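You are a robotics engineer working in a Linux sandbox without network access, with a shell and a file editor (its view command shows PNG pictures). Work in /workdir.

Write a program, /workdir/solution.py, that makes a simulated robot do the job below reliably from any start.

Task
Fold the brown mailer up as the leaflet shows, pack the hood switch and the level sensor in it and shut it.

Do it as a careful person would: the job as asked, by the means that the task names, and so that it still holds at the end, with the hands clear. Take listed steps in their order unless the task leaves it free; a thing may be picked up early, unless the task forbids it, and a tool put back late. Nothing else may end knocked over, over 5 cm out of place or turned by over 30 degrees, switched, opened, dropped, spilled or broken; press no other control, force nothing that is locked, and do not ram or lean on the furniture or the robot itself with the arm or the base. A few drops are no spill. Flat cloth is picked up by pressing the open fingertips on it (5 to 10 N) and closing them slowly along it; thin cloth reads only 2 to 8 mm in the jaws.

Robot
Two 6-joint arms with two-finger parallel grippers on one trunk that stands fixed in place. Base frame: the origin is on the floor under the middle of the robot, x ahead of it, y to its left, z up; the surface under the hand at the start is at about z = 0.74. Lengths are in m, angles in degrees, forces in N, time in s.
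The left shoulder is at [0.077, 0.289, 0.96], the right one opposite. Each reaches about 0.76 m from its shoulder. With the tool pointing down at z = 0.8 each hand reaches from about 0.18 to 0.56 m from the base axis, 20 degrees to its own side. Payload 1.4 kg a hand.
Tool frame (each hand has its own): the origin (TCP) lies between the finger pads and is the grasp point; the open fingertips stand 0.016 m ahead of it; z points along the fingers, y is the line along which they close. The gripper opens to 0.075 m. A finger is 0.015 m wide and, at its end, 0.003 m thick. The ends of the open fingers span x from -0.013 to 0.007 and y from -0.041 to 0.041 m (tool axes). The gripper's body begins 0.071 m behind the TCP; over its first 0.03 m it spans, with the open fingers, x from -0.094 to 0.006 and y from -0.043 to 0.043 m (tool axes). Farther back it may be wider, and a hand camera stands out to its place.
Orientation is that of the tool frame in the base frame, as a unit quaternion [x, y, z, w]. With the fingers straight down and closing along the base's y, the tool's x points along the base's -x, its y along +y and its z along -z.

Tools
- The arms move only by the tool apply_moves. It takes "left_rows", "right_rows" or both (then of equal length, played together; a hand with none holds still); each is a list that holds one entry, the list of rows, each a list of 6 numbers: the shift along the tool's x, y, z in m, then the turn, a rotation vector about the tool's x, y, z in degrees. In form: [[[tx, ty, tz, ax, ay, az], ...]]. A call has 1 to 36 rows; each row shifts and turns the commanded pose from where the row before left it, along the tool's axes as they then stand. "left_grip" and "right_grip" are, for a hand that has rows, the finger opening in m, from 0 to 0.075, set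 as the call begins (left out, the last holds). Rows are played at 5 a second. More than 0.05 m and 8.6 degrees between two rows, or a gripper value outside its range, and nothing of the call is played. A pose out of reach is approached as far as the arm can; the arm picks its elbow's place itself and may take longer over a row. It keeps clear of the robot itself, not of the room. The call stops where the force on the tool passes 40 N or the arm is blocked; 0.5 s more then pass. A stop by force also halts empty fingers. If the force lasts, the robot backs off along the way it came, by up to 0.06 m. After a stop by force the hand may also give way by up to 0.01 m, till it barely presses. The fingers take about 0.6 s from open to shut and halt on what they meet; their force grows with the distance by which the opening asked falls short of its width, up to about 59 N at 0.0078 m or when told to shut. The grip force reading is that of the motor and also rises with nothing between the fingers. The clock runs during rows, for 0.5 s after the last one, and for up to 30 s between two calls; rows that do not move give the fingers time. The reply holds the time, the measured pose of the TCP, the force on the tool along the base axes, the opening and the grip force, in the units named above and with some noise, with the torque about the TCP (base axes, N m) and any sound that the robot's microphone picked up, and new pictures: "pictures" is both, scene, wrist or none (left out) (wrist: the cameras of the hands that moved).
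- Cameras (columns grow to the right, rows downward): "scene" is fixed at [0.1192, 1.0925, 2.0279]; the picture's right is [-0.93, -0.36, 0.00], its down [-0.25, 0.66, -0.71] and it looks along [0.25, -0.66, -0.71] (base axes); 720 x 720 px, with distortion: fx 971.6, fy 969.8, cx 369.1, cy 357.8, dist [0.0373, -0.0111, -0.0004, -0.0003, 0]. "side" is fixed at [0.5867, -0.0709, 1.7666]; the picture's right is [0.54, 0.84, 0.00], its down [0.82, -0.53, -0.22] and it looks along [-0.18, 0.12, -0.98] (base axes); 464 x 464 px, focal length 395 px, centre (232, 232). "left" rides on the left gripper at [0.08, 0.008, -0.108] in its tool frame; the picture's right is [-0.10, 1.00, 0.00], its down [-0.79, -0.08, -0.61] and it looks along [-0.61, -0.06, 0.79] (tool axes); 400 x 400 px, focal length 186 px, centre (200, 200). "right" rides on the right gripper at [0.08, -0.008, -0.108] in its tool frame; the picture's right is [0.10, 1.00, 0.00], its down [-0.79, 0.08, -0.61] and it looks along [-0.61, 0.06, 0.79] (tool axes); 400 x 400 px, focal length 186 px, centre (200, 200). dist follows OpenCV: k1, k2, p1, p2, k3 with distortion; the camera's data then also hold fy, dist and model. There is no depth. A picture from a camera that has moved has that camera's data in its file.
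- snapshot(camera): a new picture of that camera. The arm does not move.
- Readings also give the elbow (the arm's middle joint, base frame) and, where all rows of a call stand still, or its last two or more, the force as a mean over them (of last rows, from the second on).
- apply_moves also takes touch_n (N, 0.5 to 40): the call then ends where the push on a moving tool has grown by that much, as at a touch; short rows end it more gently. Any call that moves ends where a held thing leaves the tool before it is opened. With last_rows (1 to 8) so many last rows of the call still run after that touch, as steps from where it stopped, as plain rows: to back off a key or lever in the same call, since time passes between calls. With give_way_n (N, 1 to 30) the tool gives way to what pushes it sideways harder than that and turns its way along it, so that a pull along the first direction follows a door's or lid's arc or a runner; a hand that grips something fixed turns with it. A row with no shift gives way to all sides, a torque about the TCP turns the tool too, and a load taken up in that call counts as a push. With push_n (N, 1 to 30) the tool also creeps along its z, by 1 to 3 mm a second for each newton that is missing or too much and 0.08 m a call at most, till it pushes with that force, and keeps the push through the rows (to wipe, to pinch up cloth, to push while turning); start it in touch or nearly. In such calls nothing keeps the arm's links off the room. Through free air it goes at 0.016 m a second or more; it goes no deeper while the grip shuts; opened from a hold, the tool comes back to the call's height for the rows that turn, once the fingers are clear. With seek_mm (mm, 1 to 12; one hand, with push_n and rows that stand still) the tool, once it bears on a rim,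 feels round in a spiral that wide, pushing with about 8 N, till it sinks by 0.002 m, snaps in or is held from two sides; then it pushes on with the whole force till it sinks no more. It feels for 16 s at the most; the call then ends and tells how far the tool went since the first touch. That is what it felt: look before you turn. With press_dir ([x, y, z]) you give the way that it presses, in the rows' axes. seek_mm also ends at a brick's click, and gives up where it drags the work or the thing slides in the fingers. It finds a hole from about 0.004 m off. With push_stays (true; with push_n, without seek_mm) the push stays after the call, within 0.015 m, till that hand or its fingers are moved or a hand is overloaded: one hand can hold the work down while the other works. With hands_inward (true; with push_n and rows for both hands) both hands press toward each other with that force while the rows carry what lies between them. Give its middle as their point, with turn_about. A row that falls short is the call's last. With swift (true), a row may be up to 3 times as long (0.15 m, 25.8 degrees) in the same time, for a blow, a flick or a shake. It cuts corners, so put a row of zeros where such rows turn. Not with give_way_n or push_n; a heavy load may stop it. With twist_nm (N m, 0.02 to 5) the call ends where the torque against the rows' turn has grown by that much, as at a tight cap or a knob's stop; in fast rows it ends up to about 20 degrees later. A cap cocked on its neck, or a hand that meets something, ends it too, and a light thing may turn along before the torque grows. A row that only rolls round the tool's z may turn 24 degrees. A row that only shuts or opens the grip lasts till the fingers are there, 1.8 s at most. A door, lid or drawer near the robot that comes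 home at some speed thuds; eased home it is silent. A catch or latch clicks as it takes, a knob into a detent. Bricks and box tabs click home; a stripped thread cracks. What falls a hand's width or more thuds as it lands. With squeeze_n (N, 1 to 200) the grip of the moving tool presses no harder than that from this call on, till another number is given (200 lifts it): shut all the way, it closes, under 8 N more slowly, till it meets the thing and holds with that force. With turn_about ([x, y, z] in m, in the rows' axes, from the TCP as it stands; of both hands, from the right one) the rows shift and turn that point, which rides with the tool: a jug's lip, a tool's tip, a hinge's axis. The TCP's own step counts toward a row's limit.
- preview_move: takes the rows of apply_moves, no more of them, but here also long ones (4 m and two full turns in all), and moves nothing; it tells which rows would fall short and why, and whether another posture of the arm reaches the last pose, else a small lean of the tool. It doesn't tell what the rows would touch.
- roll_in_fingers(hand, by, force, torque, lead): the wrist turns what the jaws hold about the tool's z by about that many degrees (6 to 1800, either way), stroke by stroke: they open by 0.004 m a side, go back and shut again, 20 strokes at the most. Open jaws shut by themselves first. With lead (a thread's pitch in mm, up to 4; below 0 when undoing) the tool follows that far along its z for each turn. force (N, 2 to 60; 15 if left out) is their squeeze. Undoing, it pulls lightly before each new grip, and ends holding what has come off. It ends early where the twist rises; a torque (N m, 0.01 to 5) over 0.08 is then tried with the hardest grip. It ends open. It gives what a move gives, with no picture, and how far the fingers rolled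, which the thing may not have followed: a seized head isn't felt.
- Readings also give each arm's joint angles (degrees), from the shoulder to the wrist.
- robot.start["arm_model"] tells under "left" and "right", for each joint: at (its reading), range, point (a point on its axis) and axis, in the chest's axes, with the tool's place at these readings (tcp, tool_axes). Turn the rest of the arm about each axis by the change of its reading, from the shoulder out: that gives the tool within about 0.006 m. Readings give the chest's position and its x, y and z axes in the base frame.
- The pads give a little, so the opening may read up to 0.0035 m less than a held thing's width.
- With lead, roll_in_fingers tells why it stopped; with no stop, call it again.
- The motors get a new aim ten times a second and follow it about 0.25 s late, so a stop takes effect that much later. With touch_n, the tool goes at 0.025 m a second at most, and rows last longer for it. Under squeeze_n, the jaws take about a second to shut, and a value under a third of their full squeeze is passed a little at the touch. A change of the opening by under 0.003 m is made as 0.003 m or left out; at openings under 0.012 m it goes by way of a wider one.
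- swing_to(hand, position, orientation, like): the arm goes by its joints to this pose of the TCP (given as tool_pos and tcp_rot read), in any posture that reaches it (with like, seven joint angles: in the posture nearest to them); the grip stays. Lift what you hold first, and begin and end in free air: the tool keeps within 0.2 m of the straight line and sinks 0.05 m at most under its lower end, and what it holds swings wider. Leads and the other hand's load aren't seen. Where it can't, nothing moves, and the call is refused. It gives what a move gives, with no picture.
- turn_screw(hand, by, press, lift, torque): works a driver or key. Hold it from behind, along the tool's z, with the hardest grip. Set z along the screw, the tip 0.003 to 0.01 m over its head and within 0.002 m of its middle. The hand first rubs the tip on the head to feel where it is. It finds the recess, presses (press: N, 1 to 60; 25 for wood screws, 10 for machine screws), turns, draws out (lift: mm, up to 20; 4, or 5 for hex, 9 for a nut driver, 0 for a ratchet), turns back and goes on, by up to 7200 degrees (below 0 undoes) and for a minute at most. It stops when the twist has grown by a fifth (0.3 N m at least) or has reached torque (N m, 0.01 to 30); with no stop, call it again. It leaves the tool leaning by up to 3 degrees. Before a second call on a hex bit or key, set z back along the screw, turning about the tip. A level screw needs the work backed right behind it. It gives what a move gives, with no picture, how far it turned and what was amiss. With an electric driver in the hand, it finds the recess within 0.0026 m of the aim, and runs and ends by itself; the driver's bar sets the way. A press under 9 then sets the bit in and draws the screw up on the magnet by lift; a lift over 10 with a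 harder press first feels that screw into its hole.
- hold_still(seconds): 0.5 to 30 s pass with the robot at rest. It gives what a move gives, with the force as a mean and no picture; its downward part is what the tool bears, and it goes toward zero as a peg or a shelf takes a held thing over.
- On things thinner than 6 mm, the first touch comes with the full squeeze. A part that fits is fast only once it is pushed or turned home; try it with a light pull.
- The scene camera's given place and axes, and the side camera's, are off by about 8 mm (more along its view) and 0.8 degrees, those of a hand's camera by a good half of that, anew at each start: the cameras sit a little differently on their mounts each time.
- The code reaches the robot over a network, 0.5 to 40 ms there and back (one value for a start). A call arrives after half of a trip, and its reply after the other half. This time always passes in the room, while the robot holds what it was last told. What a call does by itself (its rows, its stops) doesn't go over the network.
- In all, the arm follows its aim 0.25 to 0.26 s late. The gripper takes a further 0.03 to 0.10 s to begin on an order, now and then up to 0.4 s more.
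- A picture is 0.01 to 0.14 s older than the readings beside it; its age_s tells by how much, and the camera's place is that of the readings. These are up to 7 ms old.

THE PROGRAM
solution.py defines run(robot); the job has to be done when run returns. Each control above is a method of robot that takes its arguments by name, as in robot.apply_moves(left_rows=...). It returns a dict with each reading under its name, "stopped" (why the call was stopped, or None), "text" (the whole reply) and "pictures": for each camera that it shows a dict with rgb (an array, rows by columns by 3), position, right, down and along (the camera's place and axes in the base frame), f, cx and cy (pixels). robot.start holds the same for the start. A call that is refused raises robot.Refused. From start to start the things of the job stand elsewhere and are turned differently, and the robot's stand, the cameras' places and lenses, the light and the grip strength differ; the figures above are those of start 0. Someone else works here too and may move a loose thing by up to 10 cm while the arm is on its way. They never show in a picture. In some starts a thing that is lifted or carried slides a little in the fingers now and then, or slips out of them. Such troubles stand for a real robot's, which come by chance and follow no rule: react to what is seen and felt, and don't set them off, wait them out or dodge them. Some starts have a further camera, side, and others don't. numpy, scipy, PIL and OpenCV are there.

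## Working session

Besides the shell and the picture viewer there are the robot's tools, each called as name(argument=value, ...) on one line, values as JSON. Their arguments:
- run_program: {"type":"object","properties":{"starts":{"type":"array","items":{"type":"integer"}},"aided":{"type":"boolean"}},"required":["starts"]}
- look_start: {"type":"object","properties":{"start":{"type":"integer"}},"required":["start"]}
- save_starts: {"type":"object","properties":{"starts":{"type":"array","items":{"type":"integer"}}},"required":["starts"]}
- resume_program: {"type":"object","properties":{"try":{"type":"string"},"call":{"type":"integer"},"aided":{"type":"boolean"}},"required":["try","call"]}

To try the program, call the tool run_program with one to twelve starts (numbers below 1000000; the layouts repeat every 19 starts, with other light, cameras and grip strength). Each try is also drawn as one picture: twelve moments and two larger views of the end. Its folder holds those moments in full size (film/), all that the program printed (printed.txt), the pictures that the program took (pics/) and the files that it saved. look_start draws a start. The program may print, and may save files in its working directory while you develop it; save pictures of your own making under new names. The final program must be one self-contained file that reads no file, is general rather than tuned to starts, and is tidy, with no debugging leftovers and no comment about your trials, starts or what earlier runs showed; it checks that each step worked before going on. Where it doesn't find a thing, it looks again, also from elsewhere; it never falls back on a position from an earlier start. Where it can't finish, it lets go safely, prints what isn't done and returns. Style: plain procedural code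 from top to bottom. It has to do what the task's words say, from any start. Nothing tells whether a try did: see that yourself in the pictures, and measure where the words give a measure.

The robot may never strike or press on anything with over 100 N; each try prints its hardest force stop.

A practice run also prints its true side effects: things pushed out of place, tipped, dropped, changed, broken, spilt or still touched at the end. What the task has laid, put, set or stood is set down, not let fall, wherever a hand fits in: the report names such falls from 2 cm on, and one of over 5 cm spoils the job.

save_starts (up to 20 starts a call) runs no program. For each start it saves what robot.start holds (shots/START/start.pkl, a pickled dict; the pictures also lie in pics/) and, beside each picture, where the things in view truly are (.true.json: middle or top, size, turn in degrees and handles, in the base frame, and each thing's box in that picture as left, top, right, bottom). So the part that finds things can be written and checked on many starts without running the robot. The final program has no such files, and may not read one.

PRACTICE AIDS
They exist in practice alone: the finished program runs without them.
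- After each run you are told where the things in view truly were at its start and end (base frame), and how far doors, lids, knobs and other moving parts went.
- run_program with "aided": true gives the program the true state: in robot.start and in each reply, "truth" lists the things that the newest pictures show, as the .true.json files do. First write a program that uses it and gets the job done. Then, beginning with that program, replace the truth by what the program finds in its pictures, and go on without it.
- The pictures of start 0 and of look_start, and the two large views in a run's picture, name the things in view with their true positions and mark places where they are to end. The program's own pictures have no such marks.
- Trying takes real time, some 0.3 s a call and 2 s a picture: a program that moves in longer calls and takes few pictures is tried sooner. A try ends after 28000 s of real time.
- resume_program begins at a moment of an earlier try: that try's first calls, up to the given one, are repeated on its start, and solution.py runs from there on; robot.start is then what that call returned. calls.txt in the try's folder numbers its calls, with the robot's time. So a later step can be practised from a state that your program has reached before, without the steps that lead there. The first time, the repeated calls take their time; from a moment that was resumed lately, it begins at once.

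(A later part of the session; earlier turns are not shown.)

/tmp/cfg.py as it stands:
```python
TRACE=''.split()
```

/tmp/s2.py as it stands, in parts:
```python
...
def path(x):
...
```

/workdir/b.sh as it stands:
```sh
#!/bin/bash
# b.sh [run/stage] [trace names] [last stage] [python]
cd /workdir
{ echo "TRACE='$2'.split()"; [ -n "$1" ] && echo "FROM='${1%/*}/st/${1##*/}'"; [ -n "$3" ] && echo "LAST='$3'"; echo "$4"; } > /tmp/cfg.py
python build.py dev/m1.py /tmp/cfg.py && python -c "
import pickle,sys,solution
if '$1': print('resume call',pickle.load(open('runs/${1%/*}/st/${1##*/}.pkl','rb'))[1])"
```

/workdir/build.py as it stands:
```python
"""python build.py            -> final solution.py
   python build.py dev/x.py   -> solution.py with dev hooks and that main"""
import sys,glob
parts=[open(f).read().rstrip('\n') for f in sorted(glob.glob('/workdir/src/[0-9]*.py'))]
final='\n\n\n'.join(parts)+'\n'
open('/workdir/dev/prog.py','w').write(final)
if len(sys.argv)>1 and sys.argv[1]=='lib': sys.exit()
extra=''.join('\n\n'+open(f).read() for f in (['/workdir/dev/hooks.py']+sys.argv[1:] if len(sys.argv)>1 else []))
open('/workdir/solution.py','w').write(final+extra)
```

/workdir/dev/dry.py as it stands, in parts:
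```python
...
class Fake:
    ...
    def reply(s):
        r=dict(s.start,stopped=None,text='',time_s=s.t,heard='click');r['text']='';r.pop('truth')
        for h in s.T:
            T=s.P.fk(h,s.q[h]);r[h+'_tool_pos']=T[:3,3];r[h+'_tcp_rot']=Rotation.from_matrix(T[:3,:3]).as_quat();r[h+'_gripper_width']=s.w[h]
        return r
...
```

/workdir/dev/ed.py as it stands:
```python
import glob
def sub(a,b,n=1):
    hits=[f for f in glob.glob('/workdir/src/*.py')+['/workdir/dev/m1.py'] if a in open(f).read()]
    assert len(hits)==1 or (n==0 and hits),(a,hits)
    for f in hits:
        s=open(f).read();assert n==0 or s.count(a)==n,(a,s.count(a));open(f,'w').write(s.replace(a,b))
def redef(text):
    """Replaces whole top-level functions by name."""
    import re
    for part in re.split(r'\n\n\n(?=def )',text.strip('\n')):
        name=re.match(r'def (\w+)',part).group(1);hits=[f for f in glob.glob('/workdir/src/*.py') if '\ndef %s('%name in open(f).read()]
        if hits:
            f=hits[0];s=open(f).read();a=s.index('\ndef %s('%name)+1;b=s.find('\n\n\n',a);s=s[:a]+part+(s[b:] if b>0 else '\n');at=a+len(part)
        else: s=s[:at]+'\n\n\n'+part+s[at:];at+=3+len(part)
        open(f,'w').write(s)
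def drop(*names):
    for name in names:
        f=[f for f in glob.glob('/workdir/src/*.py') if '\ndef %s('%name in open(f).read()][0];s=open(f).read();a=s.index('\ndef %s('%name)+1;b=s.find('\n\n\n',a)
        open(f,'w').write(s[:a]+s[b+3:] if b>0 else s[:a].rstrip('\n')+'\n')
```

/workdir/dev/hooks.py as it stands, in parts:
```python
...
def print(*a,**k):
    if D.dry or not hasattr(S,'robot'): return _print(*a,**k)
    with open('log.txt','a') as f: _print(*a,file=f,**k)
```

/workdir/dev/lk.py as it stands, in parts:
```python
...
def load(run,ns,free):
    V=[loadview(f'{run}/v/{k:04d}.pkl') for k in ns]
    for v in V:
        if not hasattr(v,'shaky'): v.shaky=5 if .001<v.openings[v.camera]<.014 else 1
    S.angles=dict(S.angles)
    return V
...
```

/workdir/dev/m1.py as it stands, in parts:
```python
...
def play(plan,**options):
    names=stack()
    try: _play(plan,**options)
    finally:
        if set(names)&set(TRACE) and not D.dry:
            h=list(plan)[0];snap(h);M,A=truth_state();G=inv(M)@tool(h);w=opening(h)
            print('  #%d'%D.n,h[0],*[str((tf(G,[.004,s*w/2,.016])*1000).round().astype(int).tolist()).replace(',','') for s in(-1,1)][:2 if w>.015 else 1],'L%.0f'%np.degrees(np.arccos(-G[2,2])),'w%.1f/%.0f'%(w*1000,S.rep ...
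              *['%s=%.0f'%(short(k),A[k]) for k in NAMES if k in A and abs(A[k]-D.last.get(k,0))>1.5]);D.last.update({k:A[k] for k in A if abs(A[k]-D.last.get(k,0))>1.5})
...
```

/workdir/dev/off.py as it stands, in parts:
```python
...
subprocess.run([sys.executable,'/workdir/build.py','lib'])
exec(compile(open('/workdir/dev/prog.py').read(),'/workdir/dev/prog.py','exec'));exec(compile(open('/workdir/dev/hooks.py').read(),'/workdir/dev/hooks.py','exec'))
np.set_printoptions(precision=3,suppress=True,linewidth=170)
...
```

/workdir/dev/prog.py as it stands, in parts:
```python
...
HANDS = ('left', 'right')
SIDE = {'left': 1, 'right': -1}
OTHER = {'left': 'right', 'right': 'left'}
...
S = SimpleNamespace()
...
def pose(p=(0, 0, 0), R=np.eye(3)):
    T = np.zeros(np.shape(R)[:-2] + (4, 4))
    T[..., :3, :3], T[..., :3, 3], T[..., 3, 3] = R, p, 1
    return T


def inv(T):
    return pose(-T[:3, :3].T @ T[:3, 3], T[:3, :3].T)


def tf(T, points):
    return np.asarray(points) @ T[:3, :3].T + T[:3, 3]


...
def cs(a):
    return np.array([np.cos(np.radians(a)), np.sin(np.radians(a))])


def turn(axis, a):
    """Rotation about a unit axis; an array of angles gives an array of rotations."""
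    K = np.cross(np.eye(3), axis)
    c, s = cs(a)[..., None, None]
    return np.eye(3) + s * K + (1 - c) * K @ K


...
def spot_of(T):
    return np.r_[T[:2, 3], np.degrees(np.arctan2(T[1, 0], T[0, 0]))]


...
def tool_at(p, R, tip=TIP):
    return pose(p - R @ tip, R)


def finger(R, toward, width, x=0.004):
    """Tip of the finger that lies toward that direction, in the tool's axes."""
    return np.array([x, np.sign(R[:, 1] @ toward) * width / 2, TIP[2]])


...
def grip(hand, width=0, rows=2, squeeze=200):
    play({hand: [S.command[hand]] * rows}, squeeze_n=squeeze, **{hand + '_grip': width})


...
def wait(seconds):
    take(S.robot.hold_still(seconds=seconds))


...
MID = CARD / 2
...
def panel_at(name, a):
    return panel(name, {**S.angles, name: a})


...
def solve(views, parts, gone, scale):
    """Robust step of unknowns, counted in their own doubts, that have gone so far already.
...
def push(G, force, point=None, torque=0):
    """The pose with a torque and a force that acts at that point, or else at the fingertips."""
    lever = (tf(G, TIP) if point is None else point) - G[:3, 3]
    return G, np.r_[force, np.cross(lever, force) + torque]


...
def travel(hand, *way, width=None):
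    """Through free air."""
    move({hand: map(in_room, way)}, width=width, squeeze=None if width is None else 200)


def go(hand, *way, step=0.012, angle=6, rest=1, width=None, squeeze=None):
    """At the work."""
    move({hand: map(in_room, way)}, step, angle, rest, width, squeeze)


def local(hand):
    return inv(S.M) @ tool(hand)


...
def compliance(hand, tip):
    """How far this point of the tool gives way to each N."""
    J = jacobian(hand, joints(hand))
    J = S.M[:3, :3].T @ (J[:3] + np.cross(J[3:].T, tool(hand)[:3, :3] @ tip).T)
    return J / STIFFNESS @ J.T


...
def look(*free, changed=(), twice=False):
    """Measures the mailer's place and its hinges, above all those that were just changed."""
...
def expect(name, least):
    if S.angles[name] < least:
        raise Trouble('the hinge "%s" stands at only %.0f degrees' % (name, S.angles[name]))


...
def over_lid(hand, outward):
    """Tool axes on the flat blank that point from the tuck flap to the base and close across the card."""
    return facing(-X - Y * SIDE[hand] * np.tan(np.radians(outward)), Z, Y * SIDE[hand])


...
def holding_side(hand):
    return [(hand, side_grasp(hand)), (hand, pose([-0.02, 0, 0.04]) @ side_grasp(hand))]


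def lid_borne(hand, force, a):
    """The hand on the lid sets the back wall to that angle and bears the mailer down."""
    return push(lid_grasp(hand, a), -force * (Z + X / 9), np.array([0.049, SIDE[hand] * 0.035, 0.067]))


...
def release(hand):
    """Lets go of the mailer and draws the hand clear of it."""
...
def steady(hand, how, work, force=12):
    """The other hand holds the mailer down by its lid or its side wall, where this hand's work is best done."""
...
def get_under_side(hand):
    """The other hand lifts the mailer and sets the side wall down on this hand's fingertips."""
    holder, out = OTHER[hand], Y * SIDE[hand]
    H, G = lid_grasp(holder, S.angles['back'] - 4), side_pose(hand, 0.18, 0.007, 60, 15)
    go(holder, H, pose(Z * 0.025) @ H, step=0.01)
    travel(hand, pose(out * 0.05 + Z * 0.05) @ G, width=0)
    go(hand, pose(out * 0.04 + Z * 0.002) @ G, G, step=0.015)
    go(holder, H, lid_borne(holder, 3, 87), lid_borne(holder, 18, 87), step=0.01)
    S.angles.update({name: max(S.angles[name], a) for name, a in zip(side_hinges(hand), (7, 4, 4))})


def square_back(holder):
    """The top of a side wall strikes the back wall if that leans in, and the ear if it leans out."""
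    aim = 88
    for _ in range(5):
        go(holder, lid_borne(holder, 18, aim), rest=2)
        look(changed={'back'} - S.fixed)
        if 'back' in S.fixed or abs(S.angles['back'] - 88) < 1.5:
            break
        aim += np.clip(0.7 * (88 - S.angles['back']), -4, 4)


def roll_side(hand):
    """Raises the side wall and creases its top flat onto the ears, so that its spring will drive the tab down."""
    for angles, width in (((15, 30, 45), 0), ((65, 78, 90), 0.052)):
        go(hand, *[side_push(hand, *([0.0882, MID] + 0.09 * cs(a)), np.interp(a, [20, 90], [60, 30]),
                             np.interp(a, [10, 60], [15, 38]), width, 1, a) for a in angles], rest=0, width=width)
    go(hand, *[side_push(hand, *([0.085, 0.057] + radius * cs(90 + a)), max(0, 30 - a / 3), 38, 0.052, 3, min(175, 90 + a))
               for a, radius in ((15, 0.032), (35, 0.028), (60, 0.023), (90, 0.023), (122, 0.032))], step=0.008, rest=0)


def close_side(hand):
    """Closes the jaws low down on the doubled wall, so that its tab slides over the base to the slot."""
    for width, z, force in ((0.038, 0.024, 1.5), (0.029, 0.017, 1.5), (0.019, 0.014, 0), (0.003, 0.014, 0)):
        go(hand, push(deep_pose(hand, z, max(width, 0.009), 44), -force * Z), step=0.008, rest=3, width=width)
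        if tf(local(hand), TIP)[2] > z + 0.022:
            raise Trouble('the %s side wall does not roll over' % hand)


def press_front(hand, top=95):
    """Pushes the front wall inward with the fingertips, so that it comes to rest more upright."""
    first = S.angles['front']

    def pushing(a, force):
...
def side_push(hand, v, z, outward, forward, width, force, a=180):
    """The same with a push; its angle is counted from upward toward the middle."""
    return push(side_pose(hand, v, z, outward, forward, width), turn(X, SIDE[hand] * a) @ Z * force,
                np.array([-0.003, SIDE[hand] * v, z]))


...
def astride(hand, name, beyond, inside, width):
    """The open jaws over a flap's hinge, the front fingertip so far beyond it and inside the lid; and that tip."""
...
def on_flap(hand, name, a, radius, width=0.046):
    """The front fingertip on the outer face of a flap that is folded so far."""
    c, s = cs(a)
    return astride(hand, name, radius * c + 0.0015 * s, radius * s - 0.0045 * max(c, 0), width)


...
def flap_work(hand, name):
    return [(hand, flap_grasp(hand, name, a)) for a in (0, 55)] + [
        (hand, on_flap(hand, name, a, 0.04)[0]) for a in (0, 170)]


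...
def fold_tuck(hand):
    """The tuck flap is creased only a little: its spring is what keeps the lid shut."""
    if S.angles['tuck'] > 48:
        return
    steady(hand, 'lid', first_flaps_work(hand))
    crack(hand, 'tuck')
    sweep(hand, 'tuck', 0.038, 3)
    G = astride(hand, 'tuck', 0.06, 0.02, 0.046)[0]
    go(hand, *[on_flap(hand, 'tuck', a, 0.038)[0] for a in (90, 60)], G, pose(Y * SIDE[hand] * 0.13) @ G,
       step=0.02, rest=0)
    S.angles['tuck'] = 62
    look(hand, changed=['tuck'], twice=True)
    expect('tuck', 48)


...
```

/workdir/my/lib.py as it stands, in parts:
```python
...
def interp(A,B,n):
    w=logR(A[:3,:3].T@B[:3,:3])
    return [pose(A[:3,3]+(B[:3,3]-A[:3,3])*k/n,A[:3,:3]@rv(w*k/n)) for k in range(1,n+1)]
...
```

View /workdir/my/a.png

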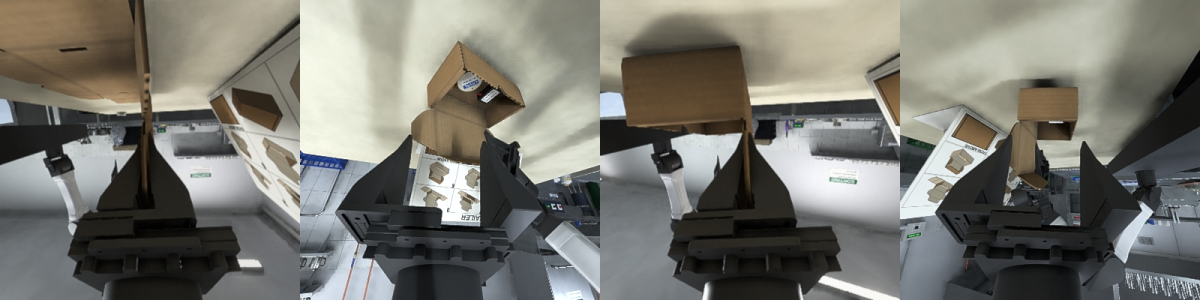

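```bash
cd /workdir && PYTHONPATH=dev python - <<'E'
from ed import *
drop('square_back')
sub('''        square_back(holder)
        roll_side(hand)
    else:
        square_back(holder)
''','''        look()
        roll_side(hand)
    else:
        go(holder, lid_borne(holder, 18, 87))
''')
redef('''
def roll_side(hand):
    """Raises the side wall and creases its top flat onto the ears, so that its spring will drive the tab down.

    The back wall leans out till the top has passed it, and is then pushed in, which lowers its ear.
    """
    def over(a, radius):
        v, z = [0.085, 0.057] + radius * cs(90 + a)
        return side_push(hand, v, z, max(0, 30 - a / 3), 38, 0.052, 3, min(175, 90 + a))

    def set_back(a):
        go(OTHER[hand], lid_borne(OTHER[hand], 18, 87 if 'back' in S.fixed else a), step=0.003)

    set_back(82)
    for angles, width in (((15, 30, 45), 0), ((65, 78, 90), 0.052)):
        go(hand, *[side_push(hand, *([0.0882, MID] + 0.09 * cs(a)), np.interp(a, [20, 90], [60, 30]),
                             np.interp(a, [10, 60], [15, 38]), width, 1, a) for a in angles], rest=0, width=width)
    go(hand, *map(over, (15, 35, 60, 90, 104), (0.032, 0.028, 0.023, 0.023, 0.026)), step=0.008, rest=0)
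    set_back(94)
    go(hand, over(122, 0.032), step=0.008, rest=0)
''')
sub("go(holder, H, lid_borne(holder, 3, 87), lid_borne(holder, 18, 87), step=0.01)","go(holder, H, lid_borne(holder, 3, 86), lid_borne(holder, 18, 86), step=0.01)")
E
python - <<'E'
import re
s=open('/workdir/dev/hooks.py').read()
s=s.replace("S.reply.get('heard') or '',","S.reply.get('heard') or '',*(['M%.0f,%.0f,%.0f'%tuple(spot_of(inv(S.M)@M)*[1000,1000,1])] if abs(spot_of(inv(S.M)@M)*[1000,700,1]).max()>3 else []),")
open('/workdir/dev/hooks.py','w').write(s)
E
./b.sh 104_start36/tuckr "fold_tuck" tuckr "
_expect=expect
def look(*a,_l=look,**k):
    if k.get('twice'): raise Enough
    _l(*a,**k)
"
```

```text
resume call 372
```

resume_program(try="104_start36", call=372, aided=true)

```text
start 36: the program ran to its end; ended at 669 s after 52 calls; force stops 0; side effects: returns box lid is still touched; returns box left dust is still touched; picture: runs/105_start36/film.png
truly, at the start (base frame, m): brown mailer middle [0.246, 0.059, 0.741], turned -80.0 degrees; hood switch middle [0.269, 0.34, 0.748], turned -92.0 degrees; brown mailer inside top [0.25, 0.059, 0.743], turned -80.0 degrees; level sensor middle [0.395, -0.221, 0.748], turned -101.0 degrees; brown mailer right back ear middle [0.338, -0.033, 0.741], turned to 0.0 degrees (shut 90.0, open 0.0); brown mailer right wall top middle [0.271, -0.086, 0.741], turned to -0.0 degrees (shut 90.0, open 0.0); brown mailer right inner wall middle [0.277, -0.116, 0.741], turned to -0.0 degrees (shut 90.0, open 0.0); brown mailer right outer wall middle [0.266, -0.056, 0.741], turned to -0.0 degrees (shut 90.0, open 0.0); brown mailer right lid wing middle [0.412, -0.011, 0.741], turned to 0.0 degrees (shut 90.0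, open 0.0); brown mailer right front ear middle [0.19, -0.059, 0.741], turned to -0.0 degrees (shut 90.0, open 0.0); brown mailer back wall middle [0.322, 0.072, 0.741], turned to -0.0 degrees (shut 90.0, open 0.0); brown mailer left back ear middle [0.302, 0.176, 0.741], turned to 0.0 degrees (shut 90.0, open 0.0); brown mailer left lid wing middle [0.379, 0.18, 0.741], turned to 0.0 degrees (shut 90.0, open 0.0); brown mailer lid middle [0.395, 0.085, 0.741], turned to -0.0 degrees (shut 90.0, open 0.0); brown mailer left wall top middle [0.221, 0.203, 0.741], turned to -0.0 degrees (shut 90.0, open 0.0); brown mailer left inner wall middle [0.216, 0.233, 0.741], turned to -0.0 degrees (shut 90.0, open 0.0)
truly, at the end (base frame, m): brown mailer middle [0.388, -0.03, 0.756], turned -94.0 degrees; hood switch middle [0.378, -0.001, 0.761], turned 178.0 degrees; level sensor middle [0.373, -0.056, 0.771], turned -30.0 degrees; brown mailer left lid wing middle [0.449, 0.078, 0.841], turned to -2.8 degrees (shut 90.0, open 0.0); brown mailer left wall top middle [0.395, 0.063, 0.797], turned to 87.6 degrees (shut 90.0, open 0.0); brown mailer left back ear middle [0.422, 0.057, 0.768], turned to 89.4 degrees (shut 90.0, open 0.0); brown mailer left inner wall middle [0.394, 0.055, 0.771], turned to 91.6 degrees (shut 90.0, open 0.0); brown mailer left outer wall middle [0.395, 0.062, 0.769], turned to 89.5 degrees (shut 90.0, open 0.0); brown mailer lid middle [0.441, -0.017, 0.857], turned to -2.5 degrees (shut 90.0, open 0.0); brown mailer back wall middle [0.438, -0.028, 0.783], turned to 90.0 degrees (shut 90.0, open 0.0); brown mailer left front ear middle [0.367, 0.06, 0.769], turned to 89.4 degrees (shut 90.0, open 0.0); brown mailer right lid wing middle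 [0.435, -0.112, 0.872], turned to -1.2 degrees (shut 90.0, open 0.0); brown mailer tuck flap middle [0.424, -0.006, 0.915], turned to 61.3 degrees (shut 90.0, open 0.0); brown mailer front wall middle [0.34, -0.022, 0.783], turned to 89.5 degrees (shut 90.0, open 0.0); brown mailer right wall top middle [0.384, -0.105, 0.824], turned to 90.7 degrees (shut 90.0, open 0.0); brown mailer right back ear middle [0.411, -0.111, 0.795], turned to 89.4 degrees (shut 90.0, open 0.0)
truly, parts that move: brown mailer right back ear turns from 90 (shut) to 0 (open) degrees: 0 at the start, -25.6 to 172 on the way, 89.4 at the end; brown mailer right wall top turns from 90 (shut) to 0 (open) degrees: -0 at the start, -0 to 98.5 on the way, 90.7 at the end; brown mailer right inner wall turns from 90 (shut) to 0 (open) degrees: -0 at the start, -0 to 108.2 on the way, 88.6 at the end; brown mailer right outer wall turns from 90 (shut) to 0 (open) degrees: -0 at the start, -0 to 90.5 on the way, 89.5 at the end; brown mailer right lid wing turns from 90 (shut) to 0 (open) degrees: 0 at the start, -3.2 to 0.1 on the way, -1.2 at the end; brown mailer right front ear turns from 90 (shut) to 0 (open) degrees: -0 at the start, -28.3 to 150.9 on the way, 89.4 at the end; brown mailer back wall turns from 90 (shut) to 0 (open) degrees: -0 at the start, -0 to 145.5 on the way, 90 at the end; brown mailer left back ear turns from 90 (shut) to 0 (open) degrees: 0 at the start, -24.2 to 172 on the way, 89.4 at the end
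  #424 r [94 -142 206] [49 -141 208] L39 w44.8/0 F 10 2 2  base=9 lid=-2 tuck=61 lw=-3
```

```bash
cd /workdir && cut -c1-130 runs/105*/log.txt | head -40
```

```text
-- tuckr 372
  #374 l [-60 170 160] [14 184 157] L35 w75.2/0 F -7 -1 -2  tuck=-1 lw=-3 lt=88 li=92 rw=-1
#376 632s  0.82 [402 66 4] e[-1 1 -0.1] lw=-3/-8 rw=-1/-7
  #378 l [10 144 83] [70 145 83] L52 w60.0/0 F -7 -2 0 
  #380 l [13 69 72] [73 68 73] L63 w60.0/0 F 2 1 4 
  #382 l [47 67 71] L64 w2.4/54 F -3 1 3 
  #384 l [47 67 72] L64 w2.4/54 F -2 3 4 
  #386 l [47 68 69] L63 w2.4/54 F 7 2 10 
  #388 r [15 -179 155] [-59 -165 158] L35 w75.2/0 F 7 1 0 
#390 642s  0.75 [411 -2 -2] e[-1 0 0.5] tuck=-1/-11 lw=-2/-6
  #392 r [68 -54 194] [28 -55 200] L38 w40.0/0 F -14 -4 -4 
  #394 r [59 -25 154] [19 -26 160] L38 w40.0/0 F 5 0 4 
  #396 r [49 -26 156] L37 w2.0/54 F -1 -2 1  tuck=-7
  #398 r [41 -26 155] L65 w2.0/54 F 5 3 3  tuck=57 lw=-1
  #400 r [45 -26 157] L48 w2.0/55 F -7 -3 0  tuck=33
  #402 r [51 -25 162] [30 -25 148] L48 w25.2/0 F 1 -1 3  tuck=26
  #404 r [27 -55 206] [6 -56 192] L49 w25.2/0 F 6 6 2 
  #406 r [23 -172 151] [-51 -161 155] L35 w74.8/0 F -8 0 -3 
#408 655s tuck 0.82 [405 -7 -4] e[-0 -0 0.5] lw=-1/-6
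  #410 r [85 -26 207] [39 -27 207] L38 w46.0/0 F -13 -5 -6 
  #412 r [83 -28 179] [38 -28 179] L38 w45.6/0 F 14 4 3  tuck=29
  #414 r [79 -29 176] [33 -29 176] L38 w45.6/0 F 13 3 3  tuck=40
  #416 r [72 -29 172] [26 -29 170] L39 w45.6/0 F 12 1 5  tuck=54
  #418 r [68 -29 165] [22 -29 164] L39 w45.6/0 F 12 0 6  tuck=70
  #420 r [57 -25 140] [11 -26 141] L39 w45.6/0 F 2 -1 6  tuck=111
  #422 r [50 -31 120] [4 -32 123] L37 w46.4/2 F 0 2 5  tuck=117
  #424 r [94 -142 206] [49 -141 208] L39 w44.8/0 F 10 2 2  base=9 lid=-2 tuck=61 lw=-3
```

```bash
cd /workdir && python - <<'E'
import pickle,numpy as np,sys
sys.path.insert(0,'dev');from prog import *
for s in (36,64,65,57,61,40,60):
  M=pickle.load(open(f'/workdir/runs/104_start{s}/moves.pkl','rb'));M=[m for m in M if 'shut_lid' in m['who']][1:18]
  st=pickle.load(open([f for f in __import__('glob').glob(f'/workdir/runs/104_start{s}/st/lid*')][0],'rb'))[0]
  print(s,M[0]['h'][0],*['%d,%d/%.0f'%(*(m['e']@st['M'][:3,:3]*1000).round()[::2],-m['load'][2]) for m in M])
E
grep -A32 "^-- lid\|^-- shut" runs/099_start39/log.txt | cut -c1-110 | grep " r \| l " | head -24
```

```text
36 l 0,-3/-0 -1,5/1 -1,2/2 -4,1/2 -2,3/1 1,0/-0 1,1/-0 -2,3/2 -7,-4/2 -7,-8/2 -5,-3/2 0,4/2 3,10/2 4,13/3 4,13/4 -2,-13/5 1,-6/5
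64 l -5,-4/-0 -3,1/1 -4,1/1 -4,-1/1 -2,1/1 1,1/-0 2,0/-0 -2,1/2 -4,-3/2 -6,-6/2 -5,-6/2 0,2/2 3,7/2 4,10/3 4,11/3 -4,-9/4 -3,-6/5
65 r 0,-3/-0 -3,4/1 -4,-2/2 -1,-4/2 0,0/1 0,0/-0 1,0/-0 0,1/2 -2,-2/2 -3,-5/2 -3,-6/2 -1,-4/2 1,-2/2 1,-1/2 1,0/1 6,6/1 8,3/2
57 r 0,-1/-0 -3,7/1 -3,7/2 -6,-2/2 -1,-1/1 1,0/-0 1,2/-0 -4,0/2 -3,-2/2 -4,-3/2 -2,-4/2 0,-1/2 1,1/2 1,1/2 1,1/2 8,6/2 5,-1/3
61 r -5,-7/-0 -2,1/1 -2,2/1 -5,0/1 -4,-1/1 1,2/-0 -1,1/-0 -3,0/2 -7,-2/2 -8,-7/2 -8,-9/2 -5,-7/1 -4,-3/1 -2,-1/1 0,0/1 11,8/1 6,1/1
40 r -4,-2/-0 -2,4/1 -2,2/2 -4,-1/2 -2,-1/1 1,2/-0 -1,2/-0 -2,0/2 -6,-4/2 -7,-6/2 -6,-5/2 -4,-4/2 -2,-1/1 -2,-1/1 -1,0/1 10,9/1 7,4/2
60 l 4,3/-0 -2,4/1 -3,4/2 -5,1/2 -3,3/1 1,0/-0 0,3/-0 -3,4/2 -5,-1/2 -10,-8/3 -10,-9/2 -4,-3/2 -1,1/2 -2,1/2 0,1/2 11,9/2 6,3/2
```

```bash
cd /workdir && PYTHONPATH=dev python - <<'E'
from ed import *
redef('''
def ridge_pose(hand, a, width, lag, deep=0.0155):
    """The jaws over the tuck flap's hinge, the rear fingertip so deep on the lid, the tool turned less than the lid."""
    L = panel_at('lid', a)
    R = turn(Y, lag) @ L[:3, :3] @ over_lid(hand, 38)
    tip = finger(R, -L[:3, 2], width)
    return tool_at(tf(L, [0.198 - deep, SIDE[hand] * 0.03, 0]), R, tip), tip


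def last_flaps_work(hand):
    return (flap_work(hand, hand + ' wing') + holding_side(OTHER[hand])
            + [(hand, ridge_pose(hand, a, 0.03, lag)[0]) for a, lag in ((0, 14), (20, 34), (67, 34), (90, 90))])


def sweep(hand, name, radius, force):
    """Folds the flap past a right angle with the front fingertip, pushing harder wherever that falls behind."""
    first, extra, width = S.angles[name], np.zeros(3), 0.056
    travel(hand, *[on_flap(hand, name, first - a, 0.068, width)[0] for a in (0, 18)], width=width)
    go(hand, *[on_flap(hand, name, first - a, radius, width)[0] for a in (22, 3)], rest=0)
    for a in np.arange(116, first + 8, -12)[::-1]:
        G, tip = on_flap(hand, name, a, radius, width)
        R = panel_at(name, a)[:3, :3]
        go(hand, push(G, R @ (Z * np.interp(a - first, [5, 30], [0, force]) + extra), tf(G, tip)), step=0.008)
        extra += 0.5 * R.T @ np.linalg.solve(compliance(hand, tip), tf(G, tip) - tf(local(hand), tip))


def shut_lid(hand):
    """The jaws nip the tuck flap and the lid to a wedge, and bring that down till the flap is behind the front wall."""
    if S.angles['lid'] > 80:
        return
    steady(hand, 'side', last_flaps_work(hand), 8)
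    lid, tuck = S.angles['lid'], S.angles['tuck']

    def folding(a, down):
        G, tip = on_flap(hand, 'tuck', a, 0.036, 0.05)
        return push(G, -Z * down, tf(G, tip))

    def closing(a, width, lag, deep, down, forward=0):
        G, tip = ridge_pose(hand, a, width, lag, deep)
        return push(G, -Z * down - X * forward, tf(G, tip * [1, min(1, a / 30 - 1), 1]))

    def missing(G, tip):
        return (tf(local(hand), tip)[2] - tf(G, tip)[2]) / compliance(hand, tip)[2, 2]

    G = folding(tuck - 12, 0)[0]
    travel(hand, pose(Y * SIDE[hand] * 0.05 + Z * 0.04) @ G, pose(Z * 0.025) @ G, width=0.05)
    go(hand, G, *map(folding, np.linspace(tuck, 108, 5), np.linspace(0, 1.4, 5)), step=0.008)
    down = 1.4 + 0.8 * missing(*on_flap(hand, 'tuck', 108, 0.036, 0.05))
    go(hand, closing(lid, 0.033, 0, 0.0105, down), rest=2, width=0.033)
    down += 0.8 * missing(*ridge_pose(hand, lid, 0.033, 0, 0.0105))
    go(hand, *[closing(a, 0.038, lag, 0.0105 + 0.038 * cs(lag)[1], down, forward)
               for a, lag, forward in ((lid, 14, 0), (10, 24, 0.5), (20, 34, 0.5))], step=0.008, width=0.038)
    grip(hand, 0.035, 1)
    release(OTHER[hand])
    S.angles['lid'] = 50
    for a in (32, 44, 54, 61, 67):
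        go(hand, closing(a, 0.035, 34, 0.031, 2), step=0.008, rest=0)
    for a, lag, down in ((74, 52, 3.5), (82, 72, 4), (90, 90, 4), (90, 90, 8), (90, 90, 12)):
        go(hand, closing(a, 0.05, lag, 0.027, down), step=0.006, rest=2, width=0.05)
    wait(5)
    G = ridge_pose(hand, 88, 0.05, 88, 0.027)[0]
    go(hand, G, pose(Z * 0.01) @ G, pose(Z * 0.06) @ G)
    S.angles.update(lid=90, tuck=90)
    wait(4)
    look(*HANDS, changed=['lid'])
    expect('lid', 80)
''')
sub('''    sweep(hand, 'tuck', 0.038, 3)
    G = astride(hand, 'tuck', 0.06, 0.02, 0.046)[0]
    go(hand, *[on_flap(hand, 'tuck', a, 0.038)[0] for a in (90, 60)], G,''','''    sweep(hand, 'tuck', 0.036, 3.5)
    G = astride(hand, 'tuck', 0.06, 0.025, 0.056)[0]
    go(hand, *[on_flap(hand, 'tuck', a, 0.036, 0.056)[0] for a in (90, 60)], G,''')
E
cat > /tmp/t.py <<'E'
import sys;sys.path.insert(0,'/workdir/dev')
from off import *
S.angles=dict(back=91)
for a,lag,w,d in((0,0,.033,.0105),(0,14,.038,.0197),(20,34,.038,.0317),(67,34,.035,.031),(74,52,.05,.027),(82,72,.05,.027),(90,90,.05,.027)):
    G,t=ridge_pose('left',a,w,lag,d);f=tf(G,t*[1,-1,1]);l=tf(inv(panel_at('lid',a)),f)-[.198,0,MID];print(a,(tf(G,t)*1000).round()[::2],(f*1000).round()[::2],'r%.0f t%.0f'%(np.hypot(l[0],l[2])*1000,np.degrees(np.arctan2(l[2],l[0]))))
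E
python /tmp/t.py
```

```text
0 [ 48. 140.] [ 15. 139.] r33 t108
0 [ 48. 131.] [ 11. 139.] r37 t106
20 [ 27. 115.] [-10. 124.] r32 t109
67 [-10.  81.] [-39.  62.] r30 t112
74 [-16.  75.] [-62.  56.] r32 t67
82 [-18.  66.] [-67.  57.] r25 t34
90 [-19.  57.] [-69.  56.] r23 t-3
```

```bash
cd /workdir && wc -l src/*.py && cat b.sh && cat src/75_lid.py src/90_run.py
```

```text
  110 src/00_maths.py
  254 src/10_arm.py
   64 src/20_model.py
  274 src/30_sight.py
   55 src/40_calibrate.py
   80 src/45_room.py
   60 src/50_work.py
   98 src/52_look.py
   67 src/53_hold.py
   99 src/55_plan.py
  177 src/60_walls.py
  184 src/65_sides.py
  154 src/70_parts.py
  152 src/75_lid.py
   80 src/90_run.py
 1908 total
#!/bin/bash
# b.sh [run/stage] [trace names] [last stage] [python]
cd /workdir
{ echo "TRACE='$2'.split()"; [ -n "$1" ] && echo "FROM='${1%/*}/st/${1##*/}'"; [ -n "$3" ] && echo "LAST='$3'"; echo "$4"; } > /tmp/cfg.py
python build.py dev/m1.py /tmp/cfg.py && python -c "
import pickle,sys,solution
if '$1': print('resume call',pickle.load(open('runs/${1%/*}/st/${1##*/}.pkl','rb'))[1])"
# ---------------------------------------------------------------- the lid

def flap_grasp(hand, name, a):
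    u, v, outward = (0.214, 0.025, 38) if name == 'tuck' else (0.15, 0.094, 55)
    return panel_at(name, a) @ tool_at(np.array([u, SIDE[hand] * v, MID]), over_lid(hand, outward), TIP * Z)


def astride(hand, name, beyond, inside, width):
    """The open jaws over a flap's hinge, the front fingertip so far beyond it and inside the lid; and that tip."""
    tuck = name == 'tuck'
    R = over_lid(hand, 38 if tuck else 74)
    tip = finger(R, Z, width, 0.004 * tuck)
    hinge = HINGES[name][0] + (Y * SIDE[hand] * 0.03 if tuck else X * 0.15)
    return panel('lid', S.angles) @ tool_at(hinge + PANELS[name][1] * beyond + Z * inside, R, tip), tip


def on_flap(hand, name, a, radius, width=0.046):
    """The front fingertip on the outer face of a flap that is folded so far."""
    c, s = cs(a)
    return astride(hand, name, radius * c + 0.0015 * s, radius * s - 0.0045 * max(c, 0), width)


def ridge_pose(hand, a, width, lag, deep=0.0155):
    """The jaws over the tuck flap's hinge, the rear fingertip so deep on the lid, the tool turned less than the lid."""
    L = panel_at('lid', a)
    R = turn(Y, lag) @ L[:3, :3] @ over_lid(hand, 38)
    tip = finger(R, -L[:3, 2], width)
    return tool_at(tf(L, [0.198 - deep, SIDE[hand] * 0.03, 0]), R, tip), tip


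def flap_work(hand, name):
    return [(hand, flap_grasp(hand, name, a)) for a in (0, 55)] + [
        (hand, on_flap(hand, name, a, 0.04)[0]) for a in (0, 170)]


def first_flaps_work(hand):
    return flap_work(hand, 'tuck') + flap_work(hand, hand + ' wing') + holding(OTHER[hand]) + holding_side(hand)


def last_flaps_work(hand):
    return (flap_work(hand, hand + ' wing') + holding_side(OTHER[hand])
            + [(hand, ridge_pose(hand, a, 0.03, lag)[0]) for a, lag in ((0, 14), (20, 34), (67, 34), (90, 90))])


def crack(hand, name):
    """Takes the flap by its faces and bends it through the first stiffness of its crease."""
    first = S.angles[name]
    if first > 15:
        return
    G = flap_grasp(hand, name, first)
    torque = panel('lid', S.angles)[:3, :3] @ HINGES[name][1] * (0.18 if name == 'tuck' else 0.1)
    travel(hand, pose(Y * SIDE[hand] * 0.04) @ drawn_back(G, 0.07), drawn_back(G, 0.055), width=0.04)
    go(hand, G, step=0.015)
    pinch(hand, name)
    go(hand, *[push(flap_grasp(hand, name, a), 0 * Z, torque=torque) for a in np.linspace(first, 55, 10)[1:]], angle=8)
    go(hand, *[flap_grasp(hand, name, a) for a in (47, 38, 30)], angle=8.4, rest=0)
    let_go(hand, 0.025, 1)
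    go(hand, drawn_back(flap_grasp(hand, name, 30), 0.06), step=0.025, rest=0)
    S.angles[name] = 25
    look(hand, changed=[name])
    expect(name, 15)


def sweep(hand, name, radius, force):
    """Folds the flap past a right angle with the front fingertip, pushing harder wherever that falls behind."""
    first, extra, width = S.angles[name], np.zeros(3), 0.056
    travel(hand, *[on_flap(hand, name, first - a, 0.068, width)[0] for a in (0, 18)], width=width)
    go(hand, *[on_flap(hand, name, first - a, radius, width)[0] for a in (22, 3)], rest=0)
    for a in np.arange(116, first + 8, -12)[::-1]:
        G, tip = on_flap(hand, name, a, radius, width)
        R = panel_at(name, a)[:3, :3]
        go(hand, push(G, R @ (Z * np.interp(a - first, [5, 30], [0, force]) + extra), tf(G, tip)), step=0.008)
        extra += 0.5 * R.T @ np.linalg.solve(compliance(hand, tip), tf(G, tip) - tf(local(hand), tip))


def fold_tuck(hand):
    """The tuck flap is creased only a little: its spring is what keeps the lid shut."""
    if S.angles['tuck'] > 48:
        return
    steady(hand, 'lid', first_flaps_work(hand))
    crack(hand, 'tuck')
    sweep(hand, 'tuck', 0.036, 3.5)
    G = astride(hand, 'tuck', 0.06, 0.025, 0.056)[0]
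    go(hand, *[on_flap(hand, 'tuck', a, 0.036, 0.056)[0] for a in (90, 60)], G, pose(Y * SIDE[hand] * 0.13) @ G,
       step=0.02, rest=0)
    S.angles['tuck'] = 62
    look(hand, changed=['tuck'], twice=True)
    expect('tuck', 48)


def fold_wing(hand):
    """Sweeps the wing in and nips it nearly flat against the lid, so that it stays at a right angle."""
    name = hand + ' wing'
    if S.angles[name] > 85:
        return
    if S.angles[OTHER[hand] + ' wing'] < 15:
        steady(hand, 'lid', first_flaps_work(hand))
    else:
        steady(hand, 'side', last_flaps_work(hand))
    crack(hand, name)
    sweep(hand, name, 0.034, 2.2)
    for deep, width, force in ((0.02, 0.034, 1.5), (0.023, 0.025, 1.1), (0.025, 0.016, 0.7), (0.025, 0.011, 0)):
        G, tip = astride(hand, name, -deep, width - 0.003, width)
        go(hand, push(G, -Y * SIDE[hand] * force, tf(G, tip)), step=0.008, width=width)
    wait(0.5)
    go(hand, *[astride(hand, name, *place)[0]
               for place in ((-0.022, 0.03, 0.04), (-0.01, 0.05, 0.062), (0.035, 0.05, 0.062))], rest=0, width=0.062)
    S.angles[name] = 90
    look(hand, changed=[name], twice=True)
    expect(name, 85)


def shut_lid(hand):
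    """The jaws nip the tuck flap and the lid to a wedge, and bring that down till the flap is behind the front wall."""
    if S.angles['lid'] > 80:
        return
    steady(hand, 'side', last_flaps_work(hand), 8)
    lid, tuck = S.angles['lid'], S.angles['tuck']

    def folding(a, down):
        G, tip = on_flap(hand, 'tuck', a, 0.036, 0.05)
        return push(G, -Z * down, tf(G, tip))

    def closing(a, width, lag, deep, down, forward=0):
        G, tip = ridge_pose(hand, a, width, lag, deep)
        return push(G, -Z * down - X * forward, tf(G, tip * [1, min(1, a / 30 - 1), 1]))

    def missing(G, tip):
        return (tf(local(hand), tip)[2] - tf(G, tip)[2]) / compliance(hand, tip)[2, 2]

    G = folding(tuck - 12, 0)[0]
    travel(hand, pose(Y * SIDE[hand] * 0.05 + Z * 0.04) @ G, pose(Z * 0.025) @ G, width=0.05)
    go(hand, G, *map(folding, np.linspace(tuck, 108, 5), np.linspace(0, 1.4, 5)), step=0.008)
    down = 1.4 + 0.8 * missing(*on_flap(hand, 'tuck', 108, 0.036, 0.05))
    go(hand, closing(lid, 0.033, 0, 0.0105, down), rest=2, width=0.033)
    down += 0.8 * missing(*ridge_pose(hand, lid, 0.033, 0, 0.0105))
    go(hand, *[closing(a, 0.038, lag, 0.0105 + 0.038 * cs(lag)[1], down, forward)
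               for a, lag, forward in ((lid, 14, 0), (10, 24, 0.5), (20, 34, 0.5))], step=0.008, width=0.038)
    grip(hand, 0.035, 1)
    release(OTHER[hand])
    S.angles['lid'] = 50
    for a in (32, 44, 54, 61, 67):
        go(hand, closing(a, 0.035, 34, 0.031, 2), step=0.008, rest=0)
    for a, lag, down in ((74, 52, 3.5), (82, 72, 4), (90, 90, 4), (90, 90, 8), (90, 90, 12)):
        go(hand, closing(a, 0.05, lag, 0.027, down), step=0.006, rest=2, width=0.05)
    wait(5)
    G = ridge_pose(hand, 88, 0.05, 88, 0.027)[0]
    go(hand, G, pose(Z * 0.01) @ G, pose(Z * 0.06) @ G)
    S.angles.update(lid=90, tuck=90)
    wait(4)
    look(*HANDS, changed=['lid'])
    expect('lid', 80)
# ---------------------------------------------------------------- the job

def back_off(hand):
    """Sets down or lets go of whatever the hand has, and draws the hand clear."""
    T = tool(hand)
    if S.holds[hand] == 'part':
        S.holds[hand] = None
        move({hand: [pose(Z * (TABLE + 0.006 - tf(T, TIP)[2])) @ T]}, 0.012, rest=1)
    if S.holds[hand]:
        release(hand)
    else:
        T = tool(hand)
        move({hand: [T]})
        let_go(hand, opening(hand) + 0.02)
        if T[2, 3] < TABLE + 0.2:
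            move({hand: [pose(Z * 0.01) @ drawn_back(T, 0.035), pose(Z * 0.06) @ drawn_back(T, 0.05)]}, 0.02)
    restate(hand)


def clear_hands():
    for hand in sorted(HANDS, key=lambda hand: S.holds[hand] in ('lid', 'side')):
        for way_out in (back_off, back_off, park):
            try:
                way_out(hand)
                break
            except Trouble as trouble:
                print('the %s hand is hindered: %s' % (hand, trouble))


def insist(step, *what, hinges=()):
    """Does a step; if that fails, the hands back off, look how the mailer and these hinges stand, and try again."""
    for tries_left in (4, 3, 2, 1, 0):
        try:
            if tries_left < 4 and step is not survey:
                S.angles['base'] = 0
                look(*HANDS, changed=2 * list(hinges), twice=True)
            return step(*what)
        except Trouble as trouble:
            if not tries_left:
                raise
            print('trying again, since', trouble)
            clear_hands()


def fold_mailer():
    for name in PARTS:
        insist(set_aside, name)
    first = insist(lay_out)
    insist(raise_back, first, hinges=['back', first + ' back ear'])
    insist(raise_front, first, hinges=['back', 'front', first + ' front ear'])
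    for hand in (first, OTHER[first]):
        insist(fold_ears, hand, hinges=[hand + ' front ear', hand + ' back ear'])
    for hand in (OTHER[first], first):
        insist(fold_side, hand, hinges=side_hinges(hand))


def shut_mailer():
    first = OTHER[nearer_hand(S.M[:3, 3])]
    insist(fold_tuck, first, hinges=['lid', 'tuck'])
    for hand in (first, OTHER[first]):
        insist(fold_wing, hand, hinges=['lid', hand + ' wing'])
    insist(shut_lid, OTHER[first], hinges=['lid', 'tuck'])


def run(robot):
    begin(robot)
    undone = ['folding the mailer'] + ['packing the ' + name for name in PARTS] + ['shutting the mailer']
    try:
        insist(survey)
        fold_mailer()
        undone.pop(0)
        S.packed = np.zeros(0)
        for name in PARTS:
            insist(pack, name)
            undone.pop(0)
        shut_mailer()
        print('The mailer is folded, packed and shut.')
    except Trouble as trouble:
        clear_hands()
        print('Not done: %s, since %s.' % (', '.join(undone), trouble))
```

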